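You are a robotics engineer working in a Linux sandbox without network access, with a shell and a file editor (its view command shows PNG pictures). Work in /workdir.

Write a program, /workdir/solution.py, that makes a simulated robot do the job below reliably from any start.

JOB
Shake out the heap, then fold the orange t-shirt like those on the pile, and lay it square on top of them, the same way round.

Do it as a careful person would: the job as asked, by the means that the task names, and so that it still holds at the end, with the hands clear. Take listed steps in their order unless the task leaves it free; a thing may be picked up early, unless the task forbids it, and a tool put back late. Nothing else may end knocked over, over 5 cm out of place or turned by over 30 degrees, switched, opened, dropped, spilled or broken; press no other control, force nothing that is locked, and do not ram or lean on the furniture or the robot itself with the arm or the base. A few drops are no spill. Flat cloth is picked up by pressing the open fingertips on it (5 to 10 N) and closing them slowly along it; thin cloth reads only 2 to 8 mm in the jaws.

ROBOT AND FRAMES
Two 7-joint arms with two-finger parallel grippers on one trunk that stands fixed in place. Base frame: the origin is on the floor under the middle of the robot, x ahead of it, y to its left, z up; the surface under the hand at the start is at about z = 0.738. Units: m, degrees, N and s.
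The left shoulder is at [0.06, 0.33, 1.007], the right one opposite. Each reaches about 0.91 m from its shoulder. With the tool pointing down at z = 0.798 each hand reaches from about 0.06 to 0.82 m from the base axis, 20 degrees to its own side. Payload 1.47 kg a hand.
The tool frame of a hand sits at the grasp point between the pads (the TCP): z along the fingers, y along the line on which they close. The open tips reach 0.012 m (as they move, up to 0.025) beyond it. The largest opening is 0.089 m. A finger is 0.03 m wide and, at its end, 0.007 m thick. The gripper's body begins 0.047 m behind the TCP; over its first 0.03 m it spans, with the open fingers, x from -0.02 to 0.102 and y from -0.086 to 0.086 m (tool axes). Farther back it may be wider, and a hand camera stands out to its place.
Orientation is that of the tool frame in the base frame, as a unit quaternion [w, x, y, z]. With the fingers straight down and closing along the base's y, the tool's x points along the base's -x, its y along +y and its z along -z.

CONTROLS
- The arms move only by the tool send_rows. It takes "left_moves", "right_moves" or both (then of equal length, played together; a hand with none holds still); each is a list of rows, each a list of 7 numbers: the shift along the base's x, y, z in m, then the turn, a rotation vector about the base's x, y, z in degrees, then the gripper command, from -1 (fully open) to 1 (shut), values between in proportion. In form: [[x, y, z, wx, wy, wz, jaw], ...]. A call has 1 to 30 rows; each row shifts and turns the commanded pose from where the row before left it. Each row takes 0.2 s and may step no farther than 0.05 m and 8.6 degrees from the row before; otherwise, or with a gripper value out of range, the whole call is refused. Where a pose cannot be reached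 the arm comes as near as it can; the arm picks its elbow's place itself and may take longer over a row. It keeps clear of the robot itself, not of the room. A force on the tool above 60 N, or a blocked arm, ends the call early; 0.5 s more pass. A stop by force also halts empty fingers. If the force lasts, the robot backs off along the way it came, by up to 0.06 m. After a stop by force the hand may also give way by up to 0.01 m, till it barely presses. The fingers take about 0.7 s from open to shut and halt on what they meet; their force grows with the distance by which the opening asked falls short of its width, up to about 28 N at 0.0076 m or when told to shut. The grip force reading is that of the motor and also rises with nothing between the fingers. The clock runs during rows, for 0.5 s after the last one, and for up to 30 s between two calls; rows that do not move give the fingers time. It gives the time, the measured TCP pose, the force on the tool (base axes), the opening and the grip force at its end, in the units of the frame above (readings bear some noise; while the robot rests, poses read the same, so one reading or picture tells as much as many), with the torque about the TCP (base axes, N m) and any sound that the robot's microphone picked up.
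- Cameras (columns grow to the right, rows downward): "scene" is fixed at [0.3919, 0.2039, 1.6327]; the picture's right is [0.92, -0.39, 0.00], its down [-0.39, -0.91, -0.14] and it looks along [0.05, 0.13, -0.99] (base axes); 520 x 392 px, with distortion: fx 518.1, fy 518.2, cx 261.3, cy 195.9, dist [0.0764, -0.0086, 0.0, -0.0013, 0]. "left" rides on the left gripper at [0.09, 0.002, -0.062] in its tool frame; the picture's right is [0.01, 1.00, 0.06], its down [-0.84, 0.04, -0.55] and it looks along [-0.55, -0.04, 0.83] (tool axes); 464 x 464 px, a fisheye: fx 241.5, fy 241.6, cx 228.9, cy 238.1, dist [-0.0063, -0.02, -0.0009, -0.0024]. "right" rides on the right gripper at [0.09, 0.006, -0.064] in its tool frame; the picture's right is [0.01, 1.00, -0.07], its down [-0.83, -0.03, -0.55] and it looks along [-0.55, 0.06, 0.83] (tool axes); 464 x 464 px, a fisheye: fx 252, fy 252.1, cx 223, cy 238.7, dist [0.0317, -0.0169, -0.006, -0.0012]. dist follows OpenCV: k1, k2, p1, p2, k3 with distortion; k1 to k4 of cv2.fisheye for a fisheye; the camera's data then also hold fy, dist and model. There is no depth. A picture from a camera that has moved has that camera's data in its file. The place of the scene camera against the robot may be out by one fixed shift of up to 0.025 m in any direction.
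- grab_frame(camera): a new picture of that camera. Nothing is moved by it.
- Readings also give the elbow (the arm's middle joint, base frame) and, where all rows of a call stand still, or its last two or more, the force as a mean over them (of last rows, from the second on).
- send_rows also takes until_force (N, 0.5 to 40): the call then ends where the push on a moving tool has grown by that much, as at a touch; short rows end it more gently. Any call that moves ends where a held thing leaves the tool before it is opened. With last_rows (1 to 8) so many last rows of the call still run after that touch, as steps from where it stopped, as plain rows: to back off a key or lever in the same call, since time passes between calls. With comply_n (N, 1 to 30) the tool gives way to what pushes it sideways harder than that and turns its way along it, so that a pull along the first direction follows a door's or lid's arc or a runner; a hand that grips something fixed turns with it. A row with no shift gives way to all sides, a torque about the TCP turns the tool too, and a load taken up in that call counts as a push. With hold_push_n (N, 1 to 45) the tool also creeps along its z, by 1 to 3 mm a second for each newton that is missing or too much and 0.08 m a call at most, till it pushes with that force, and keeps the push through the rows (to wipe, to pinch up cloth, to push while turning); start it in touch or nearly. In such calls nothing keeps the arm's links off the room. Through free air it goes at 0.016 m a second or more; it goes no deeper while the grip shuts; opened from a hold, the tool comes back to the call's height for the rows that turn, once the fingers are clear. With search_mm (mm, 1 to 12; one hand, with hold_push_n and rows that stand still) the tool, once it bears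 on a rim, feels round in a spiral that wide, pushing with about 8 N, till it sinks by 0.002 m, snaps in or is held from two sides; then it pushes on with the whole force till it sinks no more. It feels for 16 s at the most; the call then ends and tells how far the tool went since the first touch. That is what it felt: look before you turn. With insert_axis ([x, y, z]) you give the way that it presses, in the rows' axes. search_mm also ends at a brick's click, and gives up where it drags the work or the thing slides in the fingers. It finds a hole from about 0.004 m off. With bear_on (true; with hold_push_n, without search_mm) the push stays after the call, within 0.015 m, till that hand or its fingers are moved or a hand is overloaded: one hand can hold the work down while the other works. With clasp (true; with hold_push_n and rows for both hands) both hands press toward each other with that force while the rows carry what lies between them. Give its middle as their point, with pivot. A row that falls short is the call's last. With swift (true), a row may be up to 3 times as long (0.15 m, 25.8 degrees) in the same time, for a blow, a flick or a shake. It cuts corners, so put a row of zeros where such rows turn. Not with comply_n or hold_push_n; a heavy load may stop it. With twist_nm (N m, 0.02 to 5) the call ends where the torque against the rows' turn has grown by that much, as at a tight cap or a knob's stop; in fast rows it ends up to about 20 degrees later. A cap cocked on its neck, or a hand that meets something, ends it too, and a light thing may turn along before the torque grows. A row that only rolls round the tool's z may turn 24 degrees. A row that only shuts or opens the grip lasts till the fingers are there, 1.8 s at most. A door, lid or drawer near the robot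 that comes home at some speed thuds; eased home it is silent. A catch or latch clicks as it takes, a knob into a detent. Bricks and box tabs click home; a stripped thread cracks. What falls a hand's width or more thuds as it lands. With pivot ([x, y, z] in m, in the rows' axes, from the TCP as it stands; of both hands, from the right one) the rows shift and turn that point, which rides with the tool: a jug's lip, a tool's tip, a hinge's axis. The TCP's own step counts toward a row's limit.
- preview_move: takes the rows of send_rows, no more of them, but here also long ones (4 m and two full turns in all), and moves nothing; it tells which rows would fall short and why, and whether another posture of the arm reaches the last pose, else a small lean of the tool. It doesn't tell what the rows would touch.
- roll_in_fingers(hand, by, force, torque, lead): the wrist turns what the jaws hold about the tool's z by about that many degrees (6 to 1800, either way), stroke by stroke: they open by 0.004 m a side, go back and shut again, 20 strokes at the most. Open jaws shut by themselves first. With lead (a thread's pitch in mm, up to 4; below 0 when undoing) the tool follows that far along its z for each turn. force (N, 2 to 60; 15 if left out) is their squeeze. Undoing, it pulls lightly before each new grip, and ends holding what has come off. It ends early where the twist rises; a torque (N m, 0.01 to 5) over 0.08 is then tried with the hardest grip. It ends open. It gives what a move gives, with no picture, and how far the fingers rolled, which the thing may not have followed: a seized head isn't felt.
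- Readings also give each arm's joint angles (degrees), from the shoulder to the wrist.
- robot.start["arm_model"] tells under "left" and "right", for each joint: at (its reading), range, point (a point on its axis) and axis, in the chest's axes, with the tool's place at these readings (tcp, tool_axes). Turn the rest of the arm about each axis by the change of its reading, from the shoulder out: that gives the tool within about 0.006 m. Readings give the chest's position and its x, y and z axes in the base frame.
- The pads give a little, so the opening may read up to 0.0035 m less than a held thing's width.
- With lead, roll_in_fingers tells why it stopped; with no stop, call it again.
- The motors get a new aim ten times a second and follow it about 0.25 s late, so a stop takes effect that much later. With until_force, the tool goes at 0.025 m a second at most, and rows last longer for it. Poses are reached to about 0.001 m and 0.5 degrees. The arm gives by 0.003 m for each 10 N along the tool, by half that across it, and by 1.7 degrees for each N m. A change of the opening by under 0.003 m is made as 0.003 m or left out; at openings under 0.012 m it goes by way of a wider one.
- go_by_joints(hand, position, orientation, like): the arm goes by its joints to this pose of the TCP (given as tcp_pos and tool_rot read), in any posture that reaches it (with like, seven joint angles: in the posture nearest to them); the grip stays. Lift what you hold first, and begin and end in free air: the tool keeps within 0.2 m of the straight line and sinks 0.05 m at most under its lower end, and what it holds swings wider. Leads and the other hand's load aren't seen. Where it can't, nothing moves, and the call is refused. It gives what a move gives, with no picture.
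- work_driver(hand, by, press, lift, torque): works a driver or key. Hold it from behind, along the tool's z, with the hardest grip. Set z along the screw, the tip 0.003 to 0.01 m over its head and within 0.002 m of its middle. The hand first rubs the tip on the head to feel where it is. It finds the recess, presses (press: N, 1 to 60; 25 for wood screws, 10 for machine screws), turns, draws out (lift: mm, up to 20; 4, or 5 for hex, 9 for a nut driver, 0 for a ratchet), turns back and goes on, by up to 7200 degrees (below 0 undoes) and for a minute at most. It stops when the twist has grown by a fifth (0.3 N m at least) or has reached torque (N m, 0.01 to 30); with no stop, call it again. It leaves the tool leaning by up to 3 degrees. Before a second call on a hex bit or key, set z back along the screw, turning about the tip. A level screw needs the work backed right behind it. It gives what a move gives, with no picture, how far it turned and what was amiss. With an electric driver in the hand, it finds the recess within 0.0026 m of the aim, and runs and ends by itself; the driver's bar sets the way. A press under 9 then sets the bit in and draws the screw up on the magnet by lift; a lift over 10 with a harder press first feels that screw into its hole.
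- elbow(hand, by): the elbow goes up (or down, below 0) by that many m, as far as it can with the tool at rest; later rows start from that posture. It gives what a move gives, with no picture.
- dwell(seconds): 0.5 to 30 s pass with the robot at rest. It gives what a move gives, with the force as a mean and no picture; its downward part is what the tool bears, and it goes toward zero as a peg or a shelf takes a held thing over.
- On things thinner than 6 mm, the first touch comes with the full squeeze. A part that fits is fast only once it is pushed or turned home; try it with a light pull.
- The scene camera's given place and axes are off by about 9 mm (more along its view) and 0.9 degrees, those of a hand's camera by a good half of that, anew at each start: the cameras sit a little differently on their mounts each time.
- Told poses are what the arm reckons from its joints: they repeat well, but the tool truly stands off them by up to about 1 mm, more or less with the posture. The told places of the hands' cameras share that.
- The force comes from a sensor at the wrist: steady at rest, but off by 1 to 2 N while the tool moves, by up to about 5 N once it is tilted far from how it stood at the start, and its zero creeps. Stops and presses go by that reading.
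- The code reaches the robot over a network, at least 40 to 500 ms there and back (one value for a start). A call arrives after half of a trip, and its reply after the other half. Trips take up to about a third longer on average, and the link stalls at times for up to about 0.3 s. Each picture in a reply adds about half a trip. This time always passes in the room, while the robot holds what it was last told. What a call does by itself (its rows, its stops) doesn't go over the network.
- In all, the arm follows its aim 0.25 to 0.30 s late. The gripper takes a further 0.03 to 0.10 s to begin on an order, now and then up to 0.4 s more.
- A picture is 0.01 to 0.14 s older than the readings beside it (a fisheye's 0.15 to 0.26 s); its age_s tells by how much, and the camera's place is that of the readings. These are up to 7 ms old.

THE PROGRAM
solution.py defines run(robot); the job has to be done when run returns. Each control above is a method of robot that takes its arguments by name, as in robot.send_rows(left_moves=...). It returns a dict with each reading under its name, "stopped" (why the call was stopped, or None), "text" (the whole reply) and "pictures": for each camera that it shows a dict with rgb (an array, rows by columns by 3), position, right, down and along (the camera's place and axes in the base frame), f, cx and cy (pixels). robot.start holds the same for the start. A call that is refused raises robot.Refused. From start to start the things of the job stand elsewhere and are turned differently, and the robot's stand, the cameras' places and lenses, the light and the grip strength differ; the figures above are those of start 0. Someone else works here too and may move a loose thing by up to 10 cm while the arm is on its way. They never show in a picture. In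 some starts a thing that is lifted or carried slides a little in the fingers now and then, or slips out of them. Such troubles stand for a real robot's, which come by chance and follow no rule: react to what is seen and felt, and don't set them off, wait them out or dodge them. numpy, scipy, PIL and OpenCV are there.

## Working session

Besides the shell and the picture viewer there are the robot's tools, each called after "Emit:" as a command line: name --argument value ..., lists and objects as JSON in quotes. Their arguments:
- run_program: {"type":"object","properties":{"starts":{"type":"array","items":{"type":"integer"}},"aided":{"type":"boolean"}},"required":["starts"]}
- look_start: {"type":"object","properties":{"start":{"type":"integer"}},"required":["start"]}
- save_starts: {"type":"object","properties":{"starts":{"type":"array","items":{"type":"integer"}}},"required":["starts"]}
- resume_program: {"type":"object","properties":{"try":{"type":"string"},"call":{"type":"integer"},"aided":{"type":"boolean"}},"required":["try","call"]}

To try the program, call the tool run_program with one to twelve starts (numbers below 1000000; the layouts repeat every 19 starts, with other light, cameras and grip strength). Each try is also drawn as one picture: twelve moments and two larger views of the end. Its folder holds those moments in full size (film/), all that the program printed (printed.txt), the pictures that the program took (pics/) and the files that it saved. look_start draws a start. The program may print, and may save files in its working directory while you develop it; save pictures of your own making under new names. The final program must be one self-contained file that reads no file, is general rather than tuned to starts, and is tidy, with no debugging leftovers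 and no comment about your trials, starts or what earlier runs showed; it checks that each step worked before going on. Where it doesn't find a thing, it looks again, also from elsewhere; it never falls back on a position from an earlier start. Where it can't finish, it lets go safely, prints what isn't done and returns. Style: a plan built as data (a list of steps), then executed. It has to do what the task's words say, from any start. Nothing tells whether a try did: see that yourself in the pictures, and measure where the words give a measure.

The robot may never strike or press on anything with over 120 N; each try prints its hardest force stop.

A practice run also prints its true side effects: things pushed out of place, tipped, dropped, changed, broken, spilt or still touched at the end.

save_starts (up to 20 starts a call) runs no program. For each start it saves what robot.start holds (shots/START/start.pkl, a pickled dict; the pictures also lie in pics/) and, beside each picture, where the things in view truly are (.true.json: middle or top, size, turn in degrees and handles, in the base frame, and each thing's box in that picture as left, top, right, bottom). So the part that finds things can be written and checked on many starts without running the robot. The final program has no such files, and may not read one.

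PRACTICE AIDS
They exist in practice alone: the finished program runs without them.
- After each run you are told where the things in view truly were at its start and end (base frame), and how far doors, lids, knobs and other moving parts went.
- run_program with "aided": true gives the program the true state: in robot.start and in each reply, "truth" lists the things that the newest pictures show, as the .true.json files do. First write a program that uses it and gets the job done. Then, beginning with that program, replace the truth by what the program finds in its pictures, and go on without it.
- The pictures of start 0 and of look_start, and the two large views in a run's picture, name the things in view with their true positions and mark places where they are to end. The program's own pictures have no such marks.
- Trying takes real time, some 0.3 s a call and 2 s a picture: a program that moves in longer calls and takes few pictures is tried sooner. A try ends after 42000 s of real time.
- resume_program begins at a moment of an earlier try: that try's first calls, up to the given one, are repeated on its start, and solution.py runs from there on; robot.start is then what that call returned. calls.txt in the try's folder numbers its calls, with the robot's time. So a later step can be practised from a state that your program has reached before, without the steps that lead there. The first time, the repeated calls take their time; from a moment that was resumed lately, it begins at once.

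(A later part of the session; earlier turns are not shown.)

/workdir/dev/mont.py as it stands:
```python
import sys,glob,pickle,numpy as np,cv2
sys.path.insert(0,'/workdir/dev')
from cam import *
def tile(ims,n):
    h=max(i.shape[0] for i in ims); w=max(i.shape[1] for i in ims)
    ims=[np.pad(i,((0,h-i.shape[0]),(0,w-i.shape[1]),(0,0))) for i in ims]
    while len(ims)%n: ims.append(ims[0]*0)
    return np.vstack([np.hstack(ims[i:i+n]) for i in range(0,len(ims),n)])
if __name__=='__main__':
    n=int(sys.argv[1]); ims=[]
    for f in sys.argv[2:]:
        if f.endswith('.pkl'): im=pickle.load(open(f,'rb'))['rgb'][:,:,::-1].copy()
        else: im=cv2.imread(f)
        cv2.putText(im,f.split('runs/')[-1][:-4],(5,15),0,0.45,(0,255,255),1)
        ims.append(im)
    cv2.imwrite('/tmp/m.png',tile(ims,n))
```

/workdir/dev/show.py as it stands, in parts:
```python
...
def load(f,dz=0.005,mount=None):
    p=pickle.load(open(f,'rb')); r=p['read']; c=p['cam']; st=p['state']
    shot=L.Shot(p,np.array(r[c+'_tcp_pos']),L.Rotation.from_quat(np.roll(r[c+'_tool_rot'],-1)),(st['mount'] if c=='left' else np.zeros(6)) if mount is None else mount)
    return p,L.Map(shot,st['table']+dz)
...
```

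```bash
cd /workdir/dev && cat parts/b_see.py
```

```text
# ---------------------------------------------------------------- pictures as maps of the table

CELL = 0.002
MAP_X, MAP_Y = 1.1, 1.3                 # the map's far left corner
GRID = np.stack(np.meshgrid(MAP_X - CELL * np.arange(520), MAP_Y - CELL * np.arange(820), indexing="ij"), -1)


def cells(points):
    """Column and row in the map of places on the table."""
    points = np.asarray(points, float)
    return np.stack([MAP_Y - points[..., 1], MAP_X - points[..., 0]], -1) / CELL


def places(columns_rows):
    return np.array([MAP_X, MAP_Y]) - CELL * np.asarray(columns_rows, float)[..., ::-1]


def sample(field, points):
    return ndi.map_coordinates(field, np.moveaxis(cells(np.atleast_2d(points))[..., ::-1], -1, 0), order=1, mode="nearest")


def filled(polygon):
    mask = np.zeros(GRID.shape[:2], np.uint8)
    return cv2.fillPoly(mask, [np.round(16 * cells(polygon)).astype(np.int32)], 1, shift=4) > 0


def distance_field(mask):
    """Distance to a mask's edge, below zero inside it."""
    inside, outside = (cv2.distanceTransform(m.astype(np.uint8), cv2.DIST_L2, cv2.DIST_MASK_PRECISE) for m in (mask, ~mask))
    return np.where(mask, 0.5 - inside, outside - 0.5) * CELL


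def outline(mask):
    contours = cv2.findContours(mask.astype(np.uint8), cv2.RETR_EXTERNAL, cv2.CHAIN_APPROX_NONE)[0]
    return places(max(contours, key=len)[:, 0])


def middle(mask):
    return GRID[mask].mean(0)


def area(mask):
    return np.count_nonzero(mask) * CELL ** 2


def patches(mask, least):
    """The connected parts of a mask with at least that area, the largest first."""
    _, labels, stats, _ = cv2.connectedComponentsWithStats(mask.astype(np.uint8), connectivity=4)
    sizes = stats[1:, cv2.CC_STAT_AREA] * CELL ** 2
    return [labels == i + 1 for i in np.argsort(-sizes) if sizes[i] >= least]


def morphed(mask, operation, radius):
    disc = cv2.getStructuringElement(cv2.MORPH_ELLIPSE, (2 * round(radius / CELL) + 1,) * 2)
    return cv2.morphologyEx(mask.astype(np.uint8), operation, disc) > 0


class Shot:
    """A hand camera's picture, with the camera's place corrected for how it sits on its bracket."""

    def __init__(self, picture, tool_place, tool_rotation, mount):
        self.picture = picture
        self.told_axes = np.array([picture["right"], picture["down"], picture["along"]])
        self.remount(mount)
        fingertips = tool_place + tool_rotation.apply([0.018, 0, TIP])
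        self.past_fingers = np.cross(tool_rotation.apply([0, 1, 0]), fingertips - self.place)

    def remount(self, mount):
        self.place = self.picture["position"] + mount[:3] @ self.told_axes
        self.axes = Rotation.from_rotvec(mount[3:]).as_matrix() @ self.told_axes

    def pixels(self, points):
        """Where points show in the fisheye picture, and their angles from its axis."""
        lens, seen = self.picture, (points - self.place) @ self.axes.T
        angle = np.arctan2(norm(seen[..., :2]), seen[..., 2])
        bent = angle * np.polyval([*lens["dist"][::-1], 1], angle ** 2)
        return unit(seen[..., :2]) * bent[..., None] * [lens["f"], lens["fy"]] + [lens["cx"], lens["cy"]], angle


class Map:
    """A shot laid out on the level plane at height z, sorted into table, cloth and print."""

    def __init__(self, shot, z):
        self.shot, self.z = shot, z
        rgb = shot.picture["rgb"]
        points = np.dstack([GRID, np.full(GRID.shape[:2], z)])
        pixels, angle = shot.pixels(points)
        self.seen = (angle < 1.05) & ((points - shot.place) @ shot.past_fingers > 0)
        self.seen &= ((pixels > 1) & (pixels < np.array(rgb.shape[1::-1]) - 2)).all(-1)
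        smooth = cv2.GaussianBlur(rgb.astype(np.float32), (0, 0), 0.6)
        self.colour = cv2.remap(smooth, pixels.astype(np.float32), None, cv2.INTER_LINEAR) + 4
        red, green, blue = np.moveaxis(self.colour, -1, 0)
        redness = np.log(red / green)
        central = self.seen & (np.abs(GRID - [0.6, 0.45]) < [0.26, 0.5]).all(-1) & (redness < 0.15) & (green > 25)
        if area(central) < 0.003:
            raise Trouble("the table does not show in the picture")
        ground = np.median(self.colour[central], 0)
        redness -= np.log(ground[0] / ground[1])
        self.bare = morphed(self.seen & (redness < 0.18) & (green < 1.6 * ground[1]), cv2.MORPH_OPEN, 0.006)
        self.orange = morphed(self.seen & (redness > 0.6), cv2.MORPH_OPEN, 0.002)
        dye = np.median(self.colour[self.orange], 0) if self.orange.any() else ground
        white = self.seen & (redness > 0.12) & (red > 0.8 * dye[0]) & (green > 0.5 * (dye[0] + dye[1]))
        self.cloth = ndi.binary_fill_holes(self.orange | white & morphed(self.orange, cv2.MORPH_CLOSE, 0.03))
        self.white = white & self.cloth & (blue > 1.6 * dye[2])


def corner_grip(mask, tip, inset=0.018):
    """A place just inside a corner of the cloth, and the heading from there into the cloth."""
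    inward = unit(middle(mask & (norm(GRID - tip) < 0.04)) - tip)
    return tip + inset * inward, float(heading(inward))


def nearest(points, point):
    return points[np.argmin(norm(points - point))]


def farthest(points, point):
    return points[np.argmax(norm(points - point))]


def resampled(polygon, step):
    ring = np.vstack([polygon, polygon[:1]])
    run_length = np.r_[0, np.cumsum(norm(np.diff(ring, axis=0)))]
    marks = np.arange(0, run_length[-1], step)
    return np.stack([np.interp(marks, run_length, ring[:, k]) for k in (0, 1)], -1)


def whole(half):
    """A symmetric outline from its right half."""
    half = np.array(half, float)
    return np.vstack([half, half[-2:0:-1] * [-1, 1]])


class Frame:
    """A place on the table and a heading; its own coordinates run to the right and ahead."""

    def __init__(self, origin, ahead):
        self.origin, self.ahead = np.asarray(origin, float), float(ahead)

    def on_table(self, points):
        return self.origin + turned(points, self.ahead - 90)

    def own(self, points):
        return turned(points - self.origin, 90 - self.ahead)


class Box(Frame):
    """The rectangle that folded cloth fills, heading roughly the given way."""

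    def __init__(self, mask, roughly):
        points = GRID[mask]

        def extent(ahead):
            return np.percentile(turned(points, 90 - ahead), [1.5, 98.5], axis=0)

        ahead = min(roughly + np.arange(-40.1, 41), key=lambda a: np.prod(np.diff(extent(a), axis=0)))
        low, high = extent(ahead)
        super().__init__(turned((low + high) / 2, ahead - 90), ahead)
        self.size = (high - low) / 0.97

    def zone(self, margin):
        return (np.abs(self.own(GRID)) < self.size / 2 + margin).all(-1)


def folded_shirt(view):
    """The squarest thick patch of cloth that shows a print; the print lies toward the end without the collar."""
    best, best_score = None, 0.001
    for core in patches(distance_field(view.cloth) < -0.06, 0.001):
        around = view.cloth & (distance_field(core) < 0.09)
        mark = view.white & (distance_field(core) < 0.055)
        if mark.any():
            box = Box(around, heading(middle(around) - middle(mark)))
            score = area(mark) * (area(around & box.zone(0)) / area(around | box.zone(0))) ** 4
            if score > best_score:
                best, best_score = box, score
    return best


def match(view, pattern, near):
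    """Where in a map a square piece of another map shows again, or None."""
    reach, size = 20, len(pattern)
    window = cv2.getRectSubPix(view.colour[..., 2].copy(), (size + 2 * reach,) * 2, tuple(cells(near)))
    likeness = cv2.resize(cv2.matchTemplate(window, pattern, cv2.TM_CCOEFF_NORMED), None, fx=9, fy=9,
                          interpolation=cv2.INTER_CUBIC)
    _, best, _, spot = cv2.minMaxLoc(likeness)
    return places(cells(near) + (np.array(spot) - 4) / 9 - reach) if best > 0.8 else None


def camera_mount(sightings, guess):
    """How the camera sits on its bracket, and where a point is, from its pixels in several shots."""
    def misses(values):
        for shot, _ in sightings:
            shot.remount(values[:6])
        return np.concatenate([(shot.pixels(values[6:])[0] - pixel) / 0.4 for shot, pixel in sightings]
                              + [values[:3] / 0.004, values[3:6] / 0.008])

    found = least_squares(misses, np.r_[np.zeros(6), guess], x_scale=0.01, loss="soft_l1")
    note('mount', found.x, 'misses', found.fun)  #DEV
    return found.x[:6], found.x[6:], np.abs(found.fun).max() < 5


# ---------------------------------------------------------------- the shirt's cut
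# Shirt coordinates: across the shirt to the right, and along it toward the collar, from the back of the neck.

CUT = whole([(0, 0), (0.03, 0.001), (0.056, 0.012), (0.068, 0), (0.138, -0.036), (0.245, -0.102),
             (0.196, -0.176), (0.152, -0.163), (0.152, -0.402), (0, -0.402)])
CUT_EDGE = resampled(CUT, 0.012)
CUT_ORIGIN = np.array([0.55, 0.7])      # where the cut is drawn in the map
CUT_FIELD = distance_field(filled(CUT + CUT_ORIGIN))
CUT_MIDDLE = middle(CUT_FIELD < 0) - CUT_ORIGIN
CUT_AREA = area(CUT_FIELD < 0)
NO_CREASE = 0.4


def cut_distance(points):
    return sample(CUT_FIELD, points + CUT_ORIGIN)


def rings(mask):
    """A mask sampled on rings about its middle."""
    radii = np.arange(0.005, 0.33, 0.01)[:, None, None]
    return sample(mask.astype(np.float32), middle(mask) + radii * toward(np.arange(0, 360, 4))), radii[..., 0]


class Lie:
    """How the shirt lies: its cut, less what is doubled over beyond one crease, a little stretched, turned and shifted."""

    shapes = []

    def __init__(self, values, error=None):
        self.shift, self.angle, self.error = values[:2], np.degrees(values[2]), error
        self.normal, self.offset = toward(np.degrees(values[3])), values[4]
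        self.matrix = turned(np.eye(2) + [[values[5], values[7]], [values[7], values[6]]], self.angle)
        self.values = values  #DEV

    def beyond(self, points):
        return (points - CUT_MIDDLE) @ self.normal - self.offset

    def on_table(self, points):
        return (np.asarray(points, float) - CUT_MIDDLE) @ self.matrix + self.shift

    def in_shirt(self, points):
        return (points - self.shift) @ np.linalg.inv(self.matrix) + CUT_MIDDLE

    @classmethod
    def misfit(cls, values, edge, field):
        lie = cls(values)
        own = lie.in_shirt(edge)
        uncovered = np.minimum(sample(field, lie.on_table(CUT_EDGE)), -lie.beyond(CUT_EDGE))
        return np.r_[np.maximum(cut_distance(own), lie.beyond(own)), np.maximum(uncovered, 0), 0.5 * values[5:]]

    @classmethod
    def catalogue(cls):
        if not cls.shapes:
            creases = [(a, d) for a in np.radians(np.arange(0, 360, 15)) for d in np.arange(0.02, 0.18, 0.03)]
            for crease in creases + [(0, NO_CREASE)]:
                mask = (CUT_FIELD < 0) & (cls(np.r_[0, 0, 0, crease, 0, 0, 0]).beyond(GRID - CUT_ORIGIN) < 0)
                shape, radii = rings(mask)
                off_centre = middle(mask) - CUT_ORIGIN - CUT_MIDDLE
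                cls.shapes.append((crease, off_centre, np.fft.rfft(shape * radii).conj(), (shape * radii).sum()))
        return cls.shapes

    @classmethod
    def fitted(cls, mask):
        """The lie that explains a mask best; its error is the root mean square misfit of the edge."""
        shape, radii = rings(mask)
        spectrum, centre, guesses = np.fft.rfft(shape), middle(mask), []
        for crease, off_centre, known, size in cls.catalogue():
            overlap = np.fft.irfft((spectrum * known).sum(0))
            angle = 4 * np.argmax(overlap)
            score = overlap.max() / (size + (shape * radii).sum() - overlap.max())
            guesses.append((score, np.r_[centre - turned(off_centre, angle), np.radians(angle), crease, 0, 0, 0]))
        edge, field = resampled(outline(mask), 0.008), distance_field(mask)
        best = min((least_squares(cls.misfit, guess, args=(edge, field), loss="soft_l1", f_scale=0.004,
                                  x_scale=[1, 1, 5, 5, 1, 5, 5, 5], max_nfev=30)
                    for _, guess in sorted(guesses, key=lambda g: -g[0])[:12]), key=lambda found: found.cost)
        return cls(best.x, np.sqrt(np.sum(best.fun ** 2) / len(edge)))
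```

```bash
cd /workdir/dev && cat parts/c_survey.py
```

```text
# ---------------------------------------------------------------- looking round

OVERVIEW = np.array([0.42, 0.55, 1.28])
PARK = {"right": way((0.36, -0.4, 1.05), yaw=0, tilt=(0, 0)), "left": way(OVERVIEW, yaw=0, tilt=(10, 0))}
TABLE_GUESS, PILE_GUESS = 0.738, 0.04
# Looks at the pile: the hand's turn from the arm's heading, its offset to the right and ahead, and its height.
PILE_LOOKS = [(0, 0, -0.06, 0.24), (0, 0.15, 0, 0.2), (0, -0.15, -0.12, 0.4), (125, 0, -0.02, 0.2),
              (125, -0.14, 0.12, 0.42), (-125, 0, -0.02, 0.2), (-125, 0.14, 0.08, 0.42)]


class Bench:
    """The robot at its table: what it has found out about both, and its ways of looking."""

    def __init__(self, robot):
        self.robot, self.arms = robot, Arms(robot)
        self.mount, self.table = np.zeros(6), TABLE_GUESS
        self.room = self.pile = self.pile_top = None

    def shoot(self, point, yaw=0.0, tilt=(10, 0)):
        self.arms.go({"left": [way(point, yaw=yaw, tilt=tilt), way(rows=2)]}, swift=True)
        picture = self.robot.grab_frame(camera="left")["pictures"]["left"]
        return Shot(picture, self.arms.place("left"), self.arms.turn("left"), self.mount)

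    def find_table(self):
        """See how far the table reaches and feel how high it is."""
        for hand, point in PARK.items():
            self.arms.straighten(hand, point)
        bare = Map(self.shoot(OVERVIEW), self.table).bare
        bare = patches(bare, 0)[0]
        self.room = -distance_field(filled(cv2.convexHull(outline(bare).astype(np.float32))[:, 0]))
        spot = nearest(GRID[distance_field(bare) < -0.12], OVERVIEW[:2])
        self.arms.go({"left": [way(at(spot, self.table + 0.2), tilt=(0, 0), gap=0.03), way(at(spot, self.table + 0.06))]})
        if not self.arms.go({"left": [way(by=(0, 0, -0.07), rows=12)]}, until_force=4):
            raise Trouble("the table was not felt")
        self.table = self.arms.place("left")[2] - TIP
        self.arms.go({"left": [way(by=(0, 0, 0.2))]})

    def spot_pile(self):
        for shift in ((0, -0.35, 0), (0, 0, 0), (-0.05, -0.5, -0.03), (0, 0.2, 0)):
            box = folded_shirt(Map(self.shoot(OVERVIEW + shift), self.table + PILE_GUESS))
            if box:
                return box
        raise Trouble("the pile was not found")

    def shoot_pile(self, turn, right, ahead, height):
        yaw = azimuth("left", self.pile.origin) + turn
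        return self.shoot(at(Frame(self.pile.origin, yaw).on_table((right, ahead)), self.pile_top + height), yaw, (0, 0))

    def find_pile(self):
        """Find the pile; its print, seen from several sides, tells its height and how the camera sits."""
        self.pile, self.pile_top = self.spot_pile(), self.table + PILE_GUESS
        shots = [self.shoot_pile(*look) for look in PILE_LOOKS]
        for _ in range(2):
            views = [Map(shot, self.pile_top) for shot in shots]
            mark = self.pile.on_table((0, -0.03))
            pattern = cv2.getRectSubPix(views[0].colour[..., 2].copy(), (55, 55), tuple(cells(mark)))
            found = [(view.shot, match(view, pattern, mark)) for view in views]
            sightings = [(shot, shot.pixels(at(spot, self.pile_top))[0]) for shot, spot in found if spot is not None]
            mount, point, agreed = camera_mount(sightings, at(mark, self.pile_top))
            self.pile_top = point[2]
        if len(sightings) < 4 or not agreed:
            raise Trouble("the looks at the pile do not agree")
        self.mount = mount
        self.pile = folded_shirt(Map(shots[0], self.pile_top - 0.008)) or self.pile
        note('pile', self.pile.origin, self.pile.ahead, self.pile.size, self.pile_top, 'table', self.table)  #DEV

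    def look(self):
        """The table from above, and where on it the loose shirt lies."""
        best = None
        for shift in ((0, 0, 0), (-0.1, 0.05, 0), (0.1, 0.1, -0.02), (0, -0.25, 0)):
            view = Map(self.shoot(OVERVIEW + shift), self.table + 0.005)
            found = patches(view.cloth & ~self.pile.zone(0.012), 0.012)
            if found:
                best = view, found[0]
                if view.seen[morphed(found[0], cv2.MORPH_DILATE, 0.006)].all():
                    break
        if best is None:
            raise Trouble("the shirt was not found")
        return best
```

```bash
cd /workdir/dev && cat parts/d_job.py
```

```text
# ---------------------------------------------------------------- handling the cloth

RIGHT_REACH = 0.825                     # on the table, with the fingers leaning
HANG = 0.53                             # the shirt's length when it hangs by a corner
SEAM = np.array([0.125, -0.058])        # where a shoulder is held
RELEASE = 0.015
CREASE = np.array([(0.092, 0.0), (0.074, -0.402)])
STATIC = False  #DEV
PACKET_INSET, PACKET_BITE, PACKET_DIP = 0.055, 0.07, 7  #DEV
# What two hands lay down, from the right hand: its outline, the span of the hands, and a place the right one needs next.
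DOUBLED = dict(shape=np.array([(0.02, -0.03), (-0.54, -0.03), (-0.45, 0.31), (-0.07, 0.31)]), span=0.52, next=(-0.07, 0.12))


def spread_layout():
    return dict(shape=SEAM * [-1, 1] - np.vstack([(0, 0.02), CUT]), span=2 * SEAM[0], next=(0.06 - SEAM[0], 0))


class Grip:
    """How a hand pinches cloth at a place: across a tip of it, or against its edge with the inner finger at rest."""

    def __init__(self, hand, place, z, inward, across=False, bite=0.04, facing=None, least_lean=0):
        outward = azimuth(hand, place)
        facing = outward if facing is None else facing
        wanted = facing + wrap(inward + (0 if across else 90) - facing, 180)
        leans = np.arange(least_lean, 46.0)
        for freedom, most in ((150, 15), (45, 30), (20, 40), (0, 45)):
            self.yaw = outward + np.clip(wrap(wanted - outward), -freedom, freedom)
            reached = wrist_distance(hand, at(place, z + TIP), leans[:, None] * toward(self.yaw)) < EASY_REACH + 0.004
            lean = leans[np.argmax(reached)] if reached.any() else 45
            if lean <= max(most, least_lean):
                break
        self.tilt, self.bite, self.inward = lean * toward(self.yaw), bite, inward
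        closing = toward(self.yaw + 90)
        self.place = np.asarray(place, float) - (0.01 * toward(inward) if across else 0)
        self.start = place - (0 if across else bite / 2 * (closing @ toward(inward)) * closing)


def in_right_reach(point):
    return norm(point - SHOULDER["right"][:2]) < RIGHT_REACH


class Job(Bench):
    """The steps of the job."""

    def __init__(self, robot):
        super().__init__(robot)
        self.shirt = None

    def over(self, point, height):
        """The TCP's place with the fingertips that high over a place on the table."""
        return at(point, self.table + TIP + height)

    def pinch(self, grips, thickness=0.004):
        """Press the open fingertips on the cloth and draw them together."""
        arms = self.arms
        for hand, grip in grips.items():
            arms.go({hand: [way(self.over(grip.start, 0.14), yaw=grip.yaw, tilt=grip.tilt, gap=grip.bite)]}, swift=True)
        arms.go({hand: [way(self.over(grip.start, thickness + 0.008))] for hand, grip in grips.items()})
        for hand in grips:
            arms.go({hand: [way(by=(0, 0, -thickness - 0.016), rows=4)]}, until_force=5)
        arms.go({hand: [way()] + [way(by=at(grip.place - grip.start, 0) / 5, gap=grip.bite * left / 5) for left in (4, 3, 2, 1, 0)]
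                 for hand, grip in grips.items()}, hold_push_n=6)
        if any(arms.reading[hand + "_finger_force"] < 15 for hand in grips):
            arms.go({hand: [way()] for hand in grips})
        if any(arms.width(hand) < 0.0006 for hand in grips):
            raise Trouble("the fingers closed on nothing")

    def let_go(self):
        """Open both hands, raise them, and take the right one out of the way."""
        self.arms.go({hand: [way(by=(0, 0, 0.005), gap=0.05, rows=2), way(by=(0, 0, 0.1))] for hand in HANDS})
        self.park()

    def park(self):
        self.arms.go({hand: [PARK[hand]] for hand in HANDS}, swift=True)
        for hand in HANDS:
            if abs(self.arms.reading[hand + "_joint angles"][2]) > 40:
                self.arms.straighten(hand, PARK[hand])

    def berth(self, layout):
        """Where the right hand ends, and which way the cloth trails, for it to lie on the table and off the pile."""
        off_pile, edge = distance_field(self.pile.zone(0)), resampled(layout["shape"], 0.02)

        def cost(frame):
            points = frame.on_table(edge)
            grip, hem = norm(frame.on_table([layout["next"], (0, 0.3)]) - SHOULDER["right"][:2])
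            faults = [0.015 - sample(self.room, points).min(), 0.03 - sample(off_pile, points).min(), grip + 0.02 - RIGHT_REACH]
            return np.maximum(faults, 0).sum() + 0.1 * max(hem - 0.8, 0) + 1e-4 * abs(frame.ahead) - 0.01 * frame.origin[1]

        return min((Frame((x, y), ahead) for x in np.arange(0.28, 0.42, 0.01) for y in np.arange(0.24, 0.46, 0.01)
                    for ahead in (-15, -10, -5, 0, 5)), key=cost)

    def draw_out(self, mask, tip):
        """Lift the shirt by a tip, shake it, and lay it out lengthwise with that tip in the right hand's reach."""
        place, inward = corner_grip(mask, tip)
        grip = Grip("left", place, self.table, inward, across=True)
        end = self.berth(DOUBLED).on_table((-0.05, 0.11))
        self.pinch({"left": grip})
        top = self.over(end + (HANG - 0.01) * toward(80), HANG)
        shake = [way(top - (0, 0, 0.09)), way(top + (0, 0, 0.02))] * 2
        self.arms.go({"left": [way(by=(0, 0, 0.28)), way(top, yaw=wrap(grip.yaw + 60 - inward) + 20, tilt=(0, 0)), *shake,
                               way(), way(self.over(end, 0.012), rows=10), way(),
                               way(by=(0, 0, 0.005), gap=0.05, rows=2), way(by=(0, 0, 0.12))]}, swift=True)
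        if self.arms.reading["stopped"]:
            raise Trouble("the shirt slipped from the fingers")
        self.park()

    def shake_open(self, grips, layout):
        """Lift the shirt with both hands, draw it taut, shake it, and swing it out flat onto the table."""
        arms, berth, hang = self.arms, self.berth(layout), layout["shape"][:, 1].max()
        between = grips["left"].place - grips["right"].place
        turn, span = wrap(berth.ahead + 90 - heading(between)), min(norm(between), layout["span"]) - 0.01
        travel = np.arange(0.2, 0.42, 0.005)
        far = travel[norm(berth.on_table(np.c_[0 * travel, travel]) - SHOULDER["right"][:2]) < 0.86].max(initial=0.2)
        note('berth', berth.origin, berth.ahead, 'far', far, 'span', span, 'turn', turn)  #DEV

        def both(stations):
            return {hand: [way(self.over(berth.on_table((-span * (hand == "left"), ahead)), height), yaw=grip.yaw + turn,
                               tilt=turned(grip.tilt, turn)) for ahead, height in stations] for hand, grip in grips.items()}

        self.pinch(grips)
        back = max(min(far, 0.32) - 0.25, 0)
        arms.go({hand: [way(by=(0, 0, 0.25))] + ways for hand, ways in both([(back, hang + 0.04)] * 2).items()}, swift=True)
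        apart = at(toward(berth.ahead + 90), 0) * (1.18 * layout["span"] - span) / 2
        arms.go({"left": [way(by=apart, rows=10)], "right": [way(by=-apart, rows=10)]}, until_force=3.5)
        span = 0.975 * norm(arms.place("left") - arms.place("right"))
        note('span', span); self.robot.grab_frame(camera="left")  #DEV
        shake = [(back, hang + 0.13), (back, hang + 0.03)] * 2
        if STATIC and far > hang + 0.02:  #DEV
            arms.go(both(shake), swift=True)  #DEV
            arms.go(both([(far, hang + 0.03), (far - 0.02, hang - 0.02), (0.04, RELEASE + 0.025)]))  #DEV
        else:  #DEV
            far = min(far, 0.32)
            fling = [(far - 0.11, hang + 0.02), (far, hang - 0.06), (far, hang + 0.05), (far - 0.04, hang - 0.085),
                     (far - 0.11, hang - 0.205), (far - 0.195, max(hang - 0.31, RELEASE + 0.01))]
            arms.go(both(shake + fling), swift=True)
            self.robot.show('flung')  #DEV
        arms.go({hand: ways + [way(by=(0, 0, 0.005), gap=0.05, rows=2), way(by=(0, 0, 0.09))]
                 for hand, ways in both([(0, RELEASE)]).items()})
        if arms.reading["stopped"]:
            raise Trouble("the shirt slipped from the fingers")
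        self.park()

    def two_grips(self, right, left, **how):
        """Grips of both hands at (place, inward) each, or None if the arms cannot take them together."""
        line = heading(left[0] - right[0])
        if in_right_reach(right[0]) and 25 < line < 160 and norm(left[0] - right[0]) > 0.18 and azimuth("left", left[0]) > 12:
            return {"left": Grip("left", left[0], self.table, left[1], facing=line, **how),
                    "right": Grip("right", right[0], self.table, right[1], **how)}

    def spread(self):
        """Shake the shirt out until it lies flat on its front with the collar toward the robot."""
        drawn_out = False
        flings = 0  #DEV
        for _ in range(16):
            view, mask = self.look()
            self.robot.show('look')  #DEV
            edge = outline(mask)
            edge = edge[(sample(self.room, edge) > 0.005) & (sample(distance_field(self.pile.zone(0)), edge) > 0.025)]
            lie = Lie.fitted(mask) if area(mask) > 0.55 * CUT_AREA else None
            known = lie is not None and lie.error < 0.004 + 0.016 * (area(mask) / CUT_AREA - 0.5)
            note('STATE area', area(mask) / CUT_AREA, 'fit', lie and (lie.error, lie.values, lie.face(view.white)), known)  #DEV
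            grips, tip = None, farthest(edge, middle(mask))
            if known:
                face = lie.face(view.white)
                flat = lie.beyond(CUT).max() < 0.025 and lie.error < 0.005
                flat = flat or flings >= 2 and area(mask) > 0.82 * CUT_AREA  #DEV
                if flat and face < 0 and abs(wrap(lie.angle - 85)) < 25:
                    self.shirt = Frame(lie.on_table((0, 0)), lie.angle + 90)
                    return
                seams = SEAM * [(face, 1), (-face, 1)]
                holds = [(lie.on_table(seam), heading(lie.on_table(seam) - lie.on_table(seam + (0, 0.005)))) for seam in seams]
                grips, layout = self.two_grips(*holds) if lie.lies_single(seams).all() else None, spread_layout()
                tip = nearest(edge, lie.on_table((0.255 * face, -0.102)))
                flings += bool(grips)  #DEV
            elif drawn_out:
                held = edge[np.argmin(edge @ toward(80))]
                tip = farthest(edge, held)
                note('length', norm(tip - held))  #DEV
                if norm(tip - held) > 0.46:
                    grips, layout = self.two_grips(corner_grip(mask, held), corner_grip(mask, tip), across=True), DOUBLED
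            try:
                drawn_out = False
                if grips:
                    self.shake_open(grips, layout)
                else:
                    self.draw_out(mask, tip)
                    drawn_out = True
            except Trouble as trouble:
                note('TROUBLE', trouble)  #DEV
                self.let_go()
        raise Trouble("the shirt would not lie flat")

    def turn_over(self, place, target, bite, thickness, rest):
        """Pinch an edge and carry it over in an arch, to end that high above the table."""
        grip = Grip("left", place, self.table, heading(target - place), bite=bite)
        self.pinch({"left": grip}, thickness)
        self.robot.grab_frame(camera="left")  #DEV
        rise = 0.4 * norm(target - place)
        arch = [way(self.over(place + share * (target - place), rest + height * rise), rows=2)
                for share, height in ((0.15, 0.5), (0.42, 1), (0.7, 0.75), (1, 0))]
        if self.arms.go({"left": arch + [way(by=(0, 0, 0.005), gap=0.05, rows=2), way(by=(0, 0, 0.09))]}):
            raise Trouble("the edge slipped from the fingers")

    def fold_in(self, side, along):
        """Carry the side edge, at that place along the shirt, over the lengthwise crease."""
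        points = self.shirt.own(GRID[self.look()[1]]) * [side, 1]
        along = max(along, points[points[:, 0] > 0.05, 1].min() + 0.024)
        edge = points[np.abs(points[:, 1] - along) < 0.006, 0].max()
        note('fold_in', side, along, 'edge', edge)  #DEV
        if edge > 0.115:
            place, normal = np.array([edge - 0.03, along]), turned(unit(CREASE[0] - CREASE[1]), -90)
            target = place - 2 * ((place - CREASE[0]) @ normal) * normal
            self.turn_over(*self.shirt.on_table(np.array([place, target]) * [side, 1]), 0.04, 0.004, 0.014)

    def fold_hem(self):
        """Carry the hem over onto the shoulders."""
        mask = self.look()[1]
        strip = Box(mask, self.shirt.ahead)
        points = strip.own(GRID[mask])
        hem = np.array([points[points[:, 1] < 0.04 - strip.size[1] / 2, 0].mean(), points[np.abs(points[:, 0]) < 0.02, 1].min()])
        note('strip', strip.origin, strip.ahead, strip.size, hem)  #DEV
        self.turn_over(*strip.on_table([hem + (0, 0.045), (0, strip.size[1] / 2 - 0.06)]), 0.045, 0.01, 0.025)

    def lay_on_pile(self):
        """Take the folded shirt by its collar end with both hands and turn it over onto the pile."""
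        packet = Box(self.look()[1], self.shirt.ahead)
        note('packet', packet.origin, packet.ahead, packet.size)  #DEV
        held, hang, ahead = packet.size[1] / 2 - PACKET_INSET, packet.size[1] - PACKET_INSET, wrap(packet.ahead - 180)
        sides = {"left": 0.06, "right": -0.06}
        grips = {hand: Grip(hand, packet.on_table((side, held)), self.table, ahead, bite=PACKET_BITE, facing=ahead + 90,
                            least_lean=38 * (hand == "right")) for hand, side in sides.items()}
        grips["left"].tilt = 12 * toward(ahead - 90)
        for grip in grips.values():
            grip.tilt = grip.tilt + PACKET_DIP * toward(ahead)
        self.pinch(grips, 0.016)
        self.robot.grab_frame(camera="left")  #DEV
        turn, top = wrap(self.pile.ahead - ahead), self.pile_top - self.table
        ways = {}
        for hand, side in sides.items():
            ways[hand] = [way(self.over(packet.on_table((side, held - hang * back)), hang * up), rows=2)
                          for back, up in ((0.15, 0.5), (0.55, 0.95), (0.9, 1.35))]
            ways[hand] += [way(self.over(self.pile.on_table((-side, held - hang * back)), top + 0.014 + hang * up), rows=2,
                               yaw=grips[hand].yaw + turn, tilt=turned(grips[hand].tilt, turn))
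                           for back, up in ((1.08, 1.1), (1.08, 1.1), (1.05, 0.9), (0.65, 0.75), (0.3, 0.45), (0, 0))]
            ways[hand] += [way(by=(0, 0, 0.005), gap=0.07, rows=3), way(by=(0, 0, 0.09))]
        self.arms.go({hand: ways[hand][:3] for hand in ways}); ways = {hand: ways[hand][3:] for hand in ways}  #DEV
        self.robot.grab_frame(camera="left"); self.robot.show('carried')  #DEV
        if self.arms.go(ways):
            raise Trouble("the folded shirt slipped from the fingers")
        self.park()

    def check_pile(self):
        view = Map(self.shoot_pile(*PILE_LOOKS[0]), self.pile_top + 0.008)
        self.shoot_pile(20, 0, 0.22, 0.1)  #DEV
        self.shoot_pile(125, 0, 0.22, 0.1)  #DEV
        box = folded_shirt(view)
        note('final', box and (box.origin, box.ahead, box.size))  #DEV
        self.park()
```

```bash
cd /workdir/dev && cat build.py m_full.py wrap.py show.py seq.py
```

```text
"""build.py dev MAIN.py | final"""
import sys,glob,re
s=''.join(open(f).read() for f in sorted(glob.glob('/workdir/dev/parts/*.py')))
if sys.argv[1]=='final':
    s=''.join(l for l in s.splitlines(True) if '#DEV' not in l).rstrip()+'\n'
    open('/workdir/solution.py','w').write(s)
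else:
    head="\nimport sys; sys.path.insert(0,'/workdir/dev')\nfrom wrap import note, number, Logged, TimeUp\n"
    open('/workdir/dev/lib.py','w').write(s+"\ndef note(*a): pass\n")
    open('/workdir/solution.py','w').write(s+head+open(sys.argv[2]).read())
import traceback
def run(robot):
    global SEAM,RELEASE,STATIC,PACKET_INSET,PACKET_BITE,PACKET_DIP
    robot=Logged(robot,limit=5400); j=robot.job=Job(robot); N=number()
    SEAM=np.array([(0.125,-0.058),(0.17,-0.083)][N%2]); RELEASE=(0.015,0.035)[N//2%2]; STATIC=N in (0,3,5,6,9,10)
    PACKET_INSET,PACKET_BITE,PACKET_DIP=[(0.055,0.07,7),(0.06,0.05,0),(0.045,0.05,0)][N%3]
    order=[(-0.112,-0.5),(-0.5,-0.112)][N//4%2]
    note('VARIANT',SEAM,RELEASE,STATIC,PACKET_INSET,PACKET_BITE,PACKET_DIP,order)
    try:
        j.find_table(); j.find_pile(); j.spread()
        for f,a in [(j.fold_in,(s,v)) for s in(1,-1) for v in order]+[(j.fold_hem,()),(j.lay_on_pile,()),(j.check_pile,())]:
            for _ in range(2):
                try: f(*a); break
                except Trouble as e: note('TROUBLE',e); j.let_go()
    except (Exception,TimeUp) as e:
        note(traceback.format_exc()); print('EXC',repr(e)[:100])
"""practice only: logs every call and keeps the pictures"""
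import os,time,pickle,traceback,numpy as np
np.set_printoptions(precision=4,suppress=True,linewidth=250,legacy='1.25')
def note(*a):
    with open('log.txt','a') as f: print(*[round(x,4) if isinstance(x,float) else x for x in a],file=f)
def number():
    try: return int(os.getcwd().split('start')[-1].split('_')[0])
    except Exception: return 0
class TimeUp(BaseException): pass
class Logged:
    def __init__(s,robot,limit=1e9):
        s.r=robot; s.start=robot.start; s.Refused=robot.Refused; s.n=0; s.last=robot.start; s.tag=''; s.t0=time.time(); s.limit=limit; s.truth=robot.start.get('truth'); s.job=None
    def shirt(s):
        for t in s.truth or []:
            if t['name']=='orange t-shirt': return t
    def show(s,tag=''):
        t=s.shirt()
        if t: note('   TRUTH',tag,'open',t.get('lies_open'),'own',t.get('own_corners'),'neck',t.get('neck'),'top',t['top_z'])
    def __getattr__(s,name):
        def call(**kw):
            if time.time()-s.t0>s.limit: raise TimeUp()
            t=time.time(); s.n+=1
            who='/'.join(f.name for f in traceback.extract_stack()[:-1] if 'solution' in f.filename and f.name not in('go','run','carry_out','<module>'))
            try: r=getattr(s.r,name)(**kw)
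            except s.Refused as e: note(s.n,name,who,'REFUSED',e); raise
            if r.get('truth'): s.truth=r['truth']
            msg=f"[{s.n}] {who} real {time.time()-t:.0f}"
            if 'left_tcp_pos' in r:
                s.last=r; msg+=f" t={r['time_s']} {(r['stopped'] or '')[:90]}"
                for h in('left','right'):
                    if h+'_moves' in kw or kw.get('hand')==h:
                        msg+=f" {h[0]}:{r[h+'_tcp_pos']} F{r[h+'_ft_force']} w{r[h+'_grip_width']} q{[round(a) for a in r[h+'_joint angles']]}"
                ex=[l for l in r['text'].split('\n') if l and not l.startswith(('left_','right_','time_s','chest','left joints','right joints','stopped in'))]
                if ex: msg+=' EXTRA'+str(ex)
            else:
                cam=kw['camera']; j=s.job
                state=dict(mount=j.mount,table=j.table,pile=j.pile and (j.pile.origin,j.pile.ahead,j.pile.size),pile_top=j.pile_top) if j else {}
                pickle.dump(dict(r['pictures'][cam],truth=r.get('truth'),cam=cam,state=state,read={k:v for k,v in s.last.items() if k not in('pictures','text','truth')}),open(f"p{s.n:03d}_{who.split('/')[0]}_{cam[0]}.pkl",'wb'))
            note(msg)
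            return r
        return call
"""show.py N [-m] [-f] files: top views"""
import sys,pickle,numpy as np,cv2
sys.path.insert(0,'/workdir/dev')
import lib as L
from mont import tile
def load(f,dz=0.005,mount=None):
    p=pickle.load(open(f,'rb')); r=p['read']; c=p['cam']; st=p['state']
    shot=L.Shot(p,np.array(r[c+'_tcp_pos']),L.Rotation.from_quat(np.roll(r[c+'_tool_rot'],-1)),(st['mount'] if c=='left' else np.zeros(6)) if mount is None else mount)
    return p,L.Map(shot,st['table']+dz)
def shirt(p):
    for t in p.get('truth') or []:
        if t['name']=='orange t-shirt': return t
def draw(f,opts='',box=(0.85,0.15,1.0,0.1),k=1,dz=0.005):
    p,v=load(f,dz); t=shirt(p); im=cv2.resize(np.clip(v.colour[...,::-1],0,255).astype(np.uint8),None,fx=k,fy=k,interpolation=cv2.INTER_CUBIC)
    px=lambda q: np.round((L.cells(q)+0.5)*k-0.5).astype(np.int32)
    line=lambda q,c: cv2.polylines(im,[px(q)],True,c,1)
    txt=f.split('runs/')[-1][4:-6].replace('start','')+(' %.2f'%t['lies_open'] if t and 'lies_open' in t else '')
    if 'm' in opts:
        for m,c in((v.cloth,(255,0,0)),(v.white,(255,0,255)),(v.bare,(0,255,0)),(v.seen,(0,0,0))):
            for q in L.patches(m,0.0001): line(L.outline(q),c)
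    if 'p' in opts and p['state']['pile']:
        o,a,s=p['state']['pile']; line(L.Frame(o,a).on_table(np.array([(-1,-1),(1,-1),(1,1),(0,0.9),(-1,1)])*s/2),(255,255,255))
    if 't' in opts and t:
        for c in t['own_corners']+[t['neck']]: cv2.circle(im,tuple(px(c[:2]).tolist()),2,(0,255,255),-1)
    a=px([box[0],box[2]]); b=px([box[1],box[3]]); im=im[max(a[1],0):b[1],max(a[0],0):b[0]].copy()
    cv2.putText(im,txt,(3,12),0,0.4,(0,255,255),1); return im
if __name__=='__main__':
    kw=eval('dict(%s)'%sys.argv[2]); cv2.imwrite('/tmp/m.png',tile([draw(f,**kw) for f in sys.argv[3:]],int(sys.argv[1])))
"""seq.py RUN starts: the looks of the spreading, one row a start"""
import sys,glob,re,numpy as np,cv2
sys.path.insert(0,'/workdir/dev')
from show import *
rows=[]; k=float(sys.argv[2]); W=int(1900/(k*400))
for n in sys.argv[3:]:
    d=f'runs/{sys.argv[1]}_start{n}'; log=open(d+'/log.txt').read(); ims=[]
    parts=re.split(r'\[(\d+)\] spread/look/shoot real \d+\n(?!\[\d+\] spread/look)',log)
    for c,txt in zip(parts[1::2],parts[2::2]):
        im=draw(f'{d}/p{int(c):03d}_spread_l.pkl','t',(0.8,0.17,0.96,0.16),k); im[:16]=0
        m=re.search(r'STATE area (\S+) fit (None|\((\S+),.*, (-?1)\)) (\w+)',txt); act=re.search(r'ACT (.*)',txt)
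        act=act[1] if act else 'A' if 'draw_out' in txt else 'B' if 'length' in txt else 'C' if 'shake_open' in txt else 'F'
        cv2.putText(im,f"{n}/{c} a{float(m[1]):.2f}"+(f" e{float(m[3])*1e3:.1f} {m[4]}" if m[3] else '')+(' K ' if m[5]=='True' else ' ')+act+('!' if 'TROUBLE' in txt else ''),(2,11),0,0.4,(0,255,255),1); ims.append(im)
    rows+=ims+[ims[0]*0]*(-len(ims)%W)
cv2.imwrite('/tmp/m.png',tile(rows,W))
```

```bash
cd /workdir && ls runs/ | tail -30 && ls runs/006_start0 | head -80 && cat start0/pics/000_scene.true.json 2>/dev/null | head -c 3000; ls shots/0 shots/0/pics
```

```text
004_start4
004_start5
004_start6
004_start7
004_start8
004_start9
005_start1
005_start11
005_start12
005_start13
005_start14
005_start15
005_start16
005_start17
005_start18
005_start2
005_start5
005_start7
006_start0
006_start1
006_start10
006_start11
006_start2
006_start3
006_start4
006_start5
006_start6
006_start7
006_start8
006_start9
calls.txt
film
film.png
log.txt
p004_find_table_l.pkl
p009_find_pile_l.pkl
p011_find_pile_l.pkl
p013_find_pile_l.pkl
p015_find_pile_l.pkl
p017_find_pile_l.pkl
p019_find_pile_l.pkl
p021_find_pile_l.pkl
p023_find_pile_l.pkl
p025_spread_l.pkl
p033_spread_l.pkl
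p041_spread_l.pkl
p050_spread_l.pkl
p056_spread_l.pkl
p064_spread_l.pkl
p074_spread_l.pkl
p080_spread_l.pkl
p089_spread_l.pkl
p098_spread_l.pkl
p104_spread_l.pkl
p112_spread_l.pkl
p121_spread_l.pkl
p127_spread_l.pkl
p136_spread_l.pkl
p142_spread_l.pkl
p151_spread_l.pkl
p157_spread_l.pkl
p159_fold_in_l.pkl
p164_fold_in_l.pkl
p167_fold_in_l.pkl
p172_fold_in_l.pkl
p175_fold_in_l.pkl
p180_fold_in_l.pkl
p183_fold_in_l.pkl
p185_fold_hem_l.pkl
p190_fold_hem_l.pkl
p193_lay_on_pile_l.pkl
p201_lay_on_pile_l.pkl
p203_lay_on_pile_l.pkl
p207_check_pile_l.pkl
p209_check_pile_l.pkl
p211_check_pile_l.pkl
pics
printed.txt
solution.py
shots/0:
pics
start.pkl

shots/0/pics:
000_left.json
000_left.png
000_left.true.json
000_right.json
000_right.png
000_right.true.json
000_scene.json
000_scene.png
000_scene.true.json
```

View /workdir/start0/pics/000_scene.png

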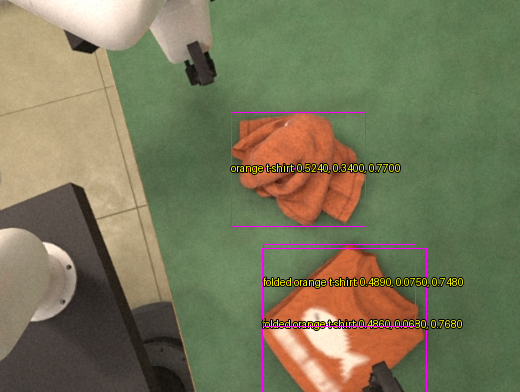

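```bash
cd /workdir && cat shots/0/pics/000_scene.true.json | python3 -c "
import json,sys
d=json.load(sys.stdin)
for t in (d if isinstance(d,list) else d['things']): print(json.dumps(t)[:1200])
"; python3 - <<'E'
import pickle,json
for n in (0,6,10):
    import glob
    f=sorted(glob.glob(f'/workdir/runs/006_start{n}/p*check_pile*'))[0]
    p=pickle.load(open(f,'rb'))
    for t in p['truth']:
        if t['name']=='orange t-shirt': print(n,json.dumps(t)[:900])
E
python3 dev/show.py 5 "opts='t',box=(0.8,0.2,0.75,0.15),k=1.2" runs/006_start{0,6,10}/p*{fold_hem,lay_on_pile}*.pkl >/dev/null; ls runs/006_start6 | grep -E 'fold|lay|check'
```

```text
{"name": "orange t-shirt", "centre": [0.524, 0.34, 0.77], "corners": [[0.431, 0.403, 0.742], [0.558, 0.218, 0.747], [0.617, 0.285, 0.74], [0.466, 0.447, 0.742]], "top_z": 0.849, "own_corners": [[0.446, 0.345, 0.74], [0.518, 0.346, 0.74], [0.562, 0.237, 0.739], [0.479, 0.423, 0.739]], "lies_open": 0.21, "neck": [0.605, 0.308, 0.743], "box": [231, 112, 365, 226]}
{"name": "folded orange t-shirt", "centre": [0.486, 0.068, 0.768], "corners": [[0.357, 0.101, 0.768], [0.397, -0.033, 0.768], [0.597, 0.003, 0.774], [0.544, 0.182, 0.776]], "top_z": 0.779, "box": [262, 248, 426, 395]}
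{"name": "folded orange t-shirt", "centre": [0.489, 0.075, 0.748], "corners": [[0.363, 0.114, 0.751], [0.397, -0.021, 0.75], [0.597, 0.006, 0.755], [0.553, 0.186, 0.756]], "top_z": 0.758, "box": [263, 244, 415, 326]}
0 {"name": "orange t-shirt", "centre": [0.467, 0.052, 0.799], "corners": [[0.376, 0.104, 0.789], [0.426, -0.057, 0.791], [0.575, 0.019, 0.797], [0.524, 0.174, 0.78]], "top_z": 0.829, "own_corners": [[0.415, 0.067, 0.81], [0.544, 0.048, 0.789], [0.478, 0.106, 0.8], [0.461, 0.051, 0.802]], "lies_open": 0.24, "neck": [0.561, 0.109, 0.781]}
6 {"name": "orange t-shirt", "centre": [0.559, 0.032, 0.8], "corners": [[0.445, 0.066, 0.761], [0.504, -0.067, 0.795], [0.699, 0.049, 0.798], [0.59, 0.15, 0.801]], "top_z": 0.833, "own_corners": [[0.632, 0.112, 0.791], [0.481, 0.092, 0.773], [0.572, 0.076, 0.805], [0.576, 0.024, 0.8]], "lies_open": 0.26, "neck": [0.64, 0.115, 0.801]}
10 {"name": "orange t-shirt", "centre": [0.364, 0.048, 0.8], "corners": [[0.267, 0.117, 0.79], [0.314, -0.063, 0.787], [0.478, 0.01, 0.791], [0.414, 0.17, 0.793]], "top_z": 0.831, "own_corners": [[0.35, 0.059, 0.784], [0.46, 0.018, 0.792], [0.398, 0.045, 0.792], [0.392, 0.069, 0.816]], "lies_open": 0.26, "neck": [0.459, 0.081, 0.783]}
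p201_fold_in_l.pkl
p206_fold_in_l.pkl
p209_fold_in_l.pkl
p214_fold_in_l.pkl
p217_fold_in_l.pkl
p223_fold_in_l.pkl
p226_fold_in_l.pkl
p231_fold_in_l.pkl
p234_fold_hem_l.pkl
p239_fold_hem_l.pkl
p242_lay_on_pile_l.pkl
p250_lay_on_pile_l.pkl
p252_lay_on_pile_l.pkl
p256_check_pile_l.pkl
p258_check_pile_l.pkl
p260_check_pile_l.pkl
```

View /workdir/runs/006_start6/film.png

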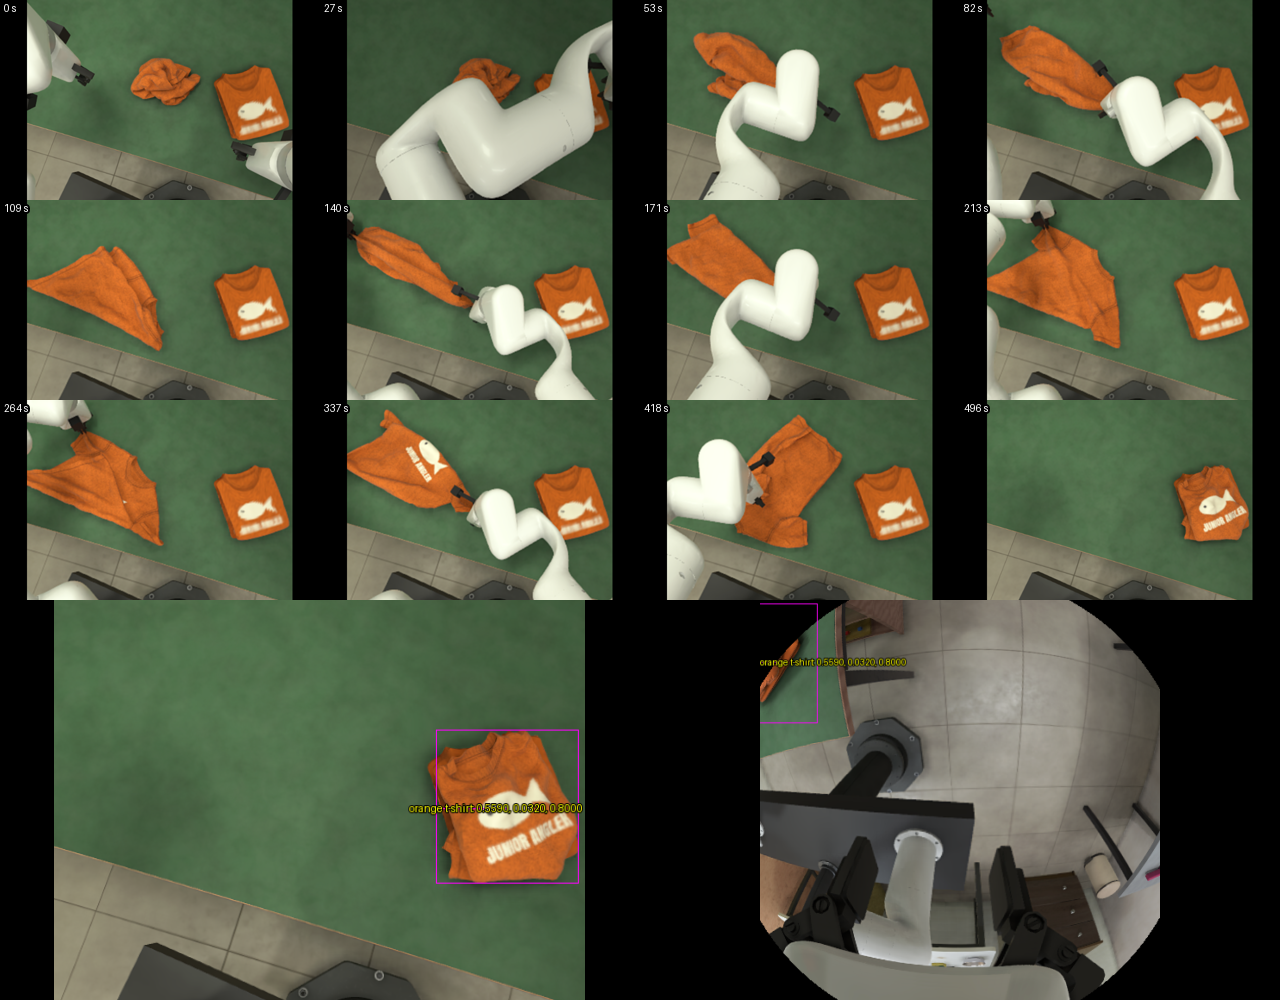

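```bash
cd /workdir && python3 dev/show.py 6 "opts='t',box=(0.8,0.2,0.74,0.16),k=1.1" runs/006_start6/p{201,209,217,226,234,242}_*.pkl runs/006_start0/p{159,167,175,183,185,193}_*.pkl $(ls runs/006_start10/*fold_in* | sed -n '1p;3p;5p;7p') $(ls runs/006_start10/*fold_hem* | head -1) $(ls runs/006_start10/*lay_on* | head -1) $(ls runs/006_start8/*fold_in* | sed -n '1p;3p;5p;7p') $(ls runs/006_start8/*fold_hem* | head -1) $(ls runs/006_start8/*lay_on* | head -1)
```

```text
(no output)
```

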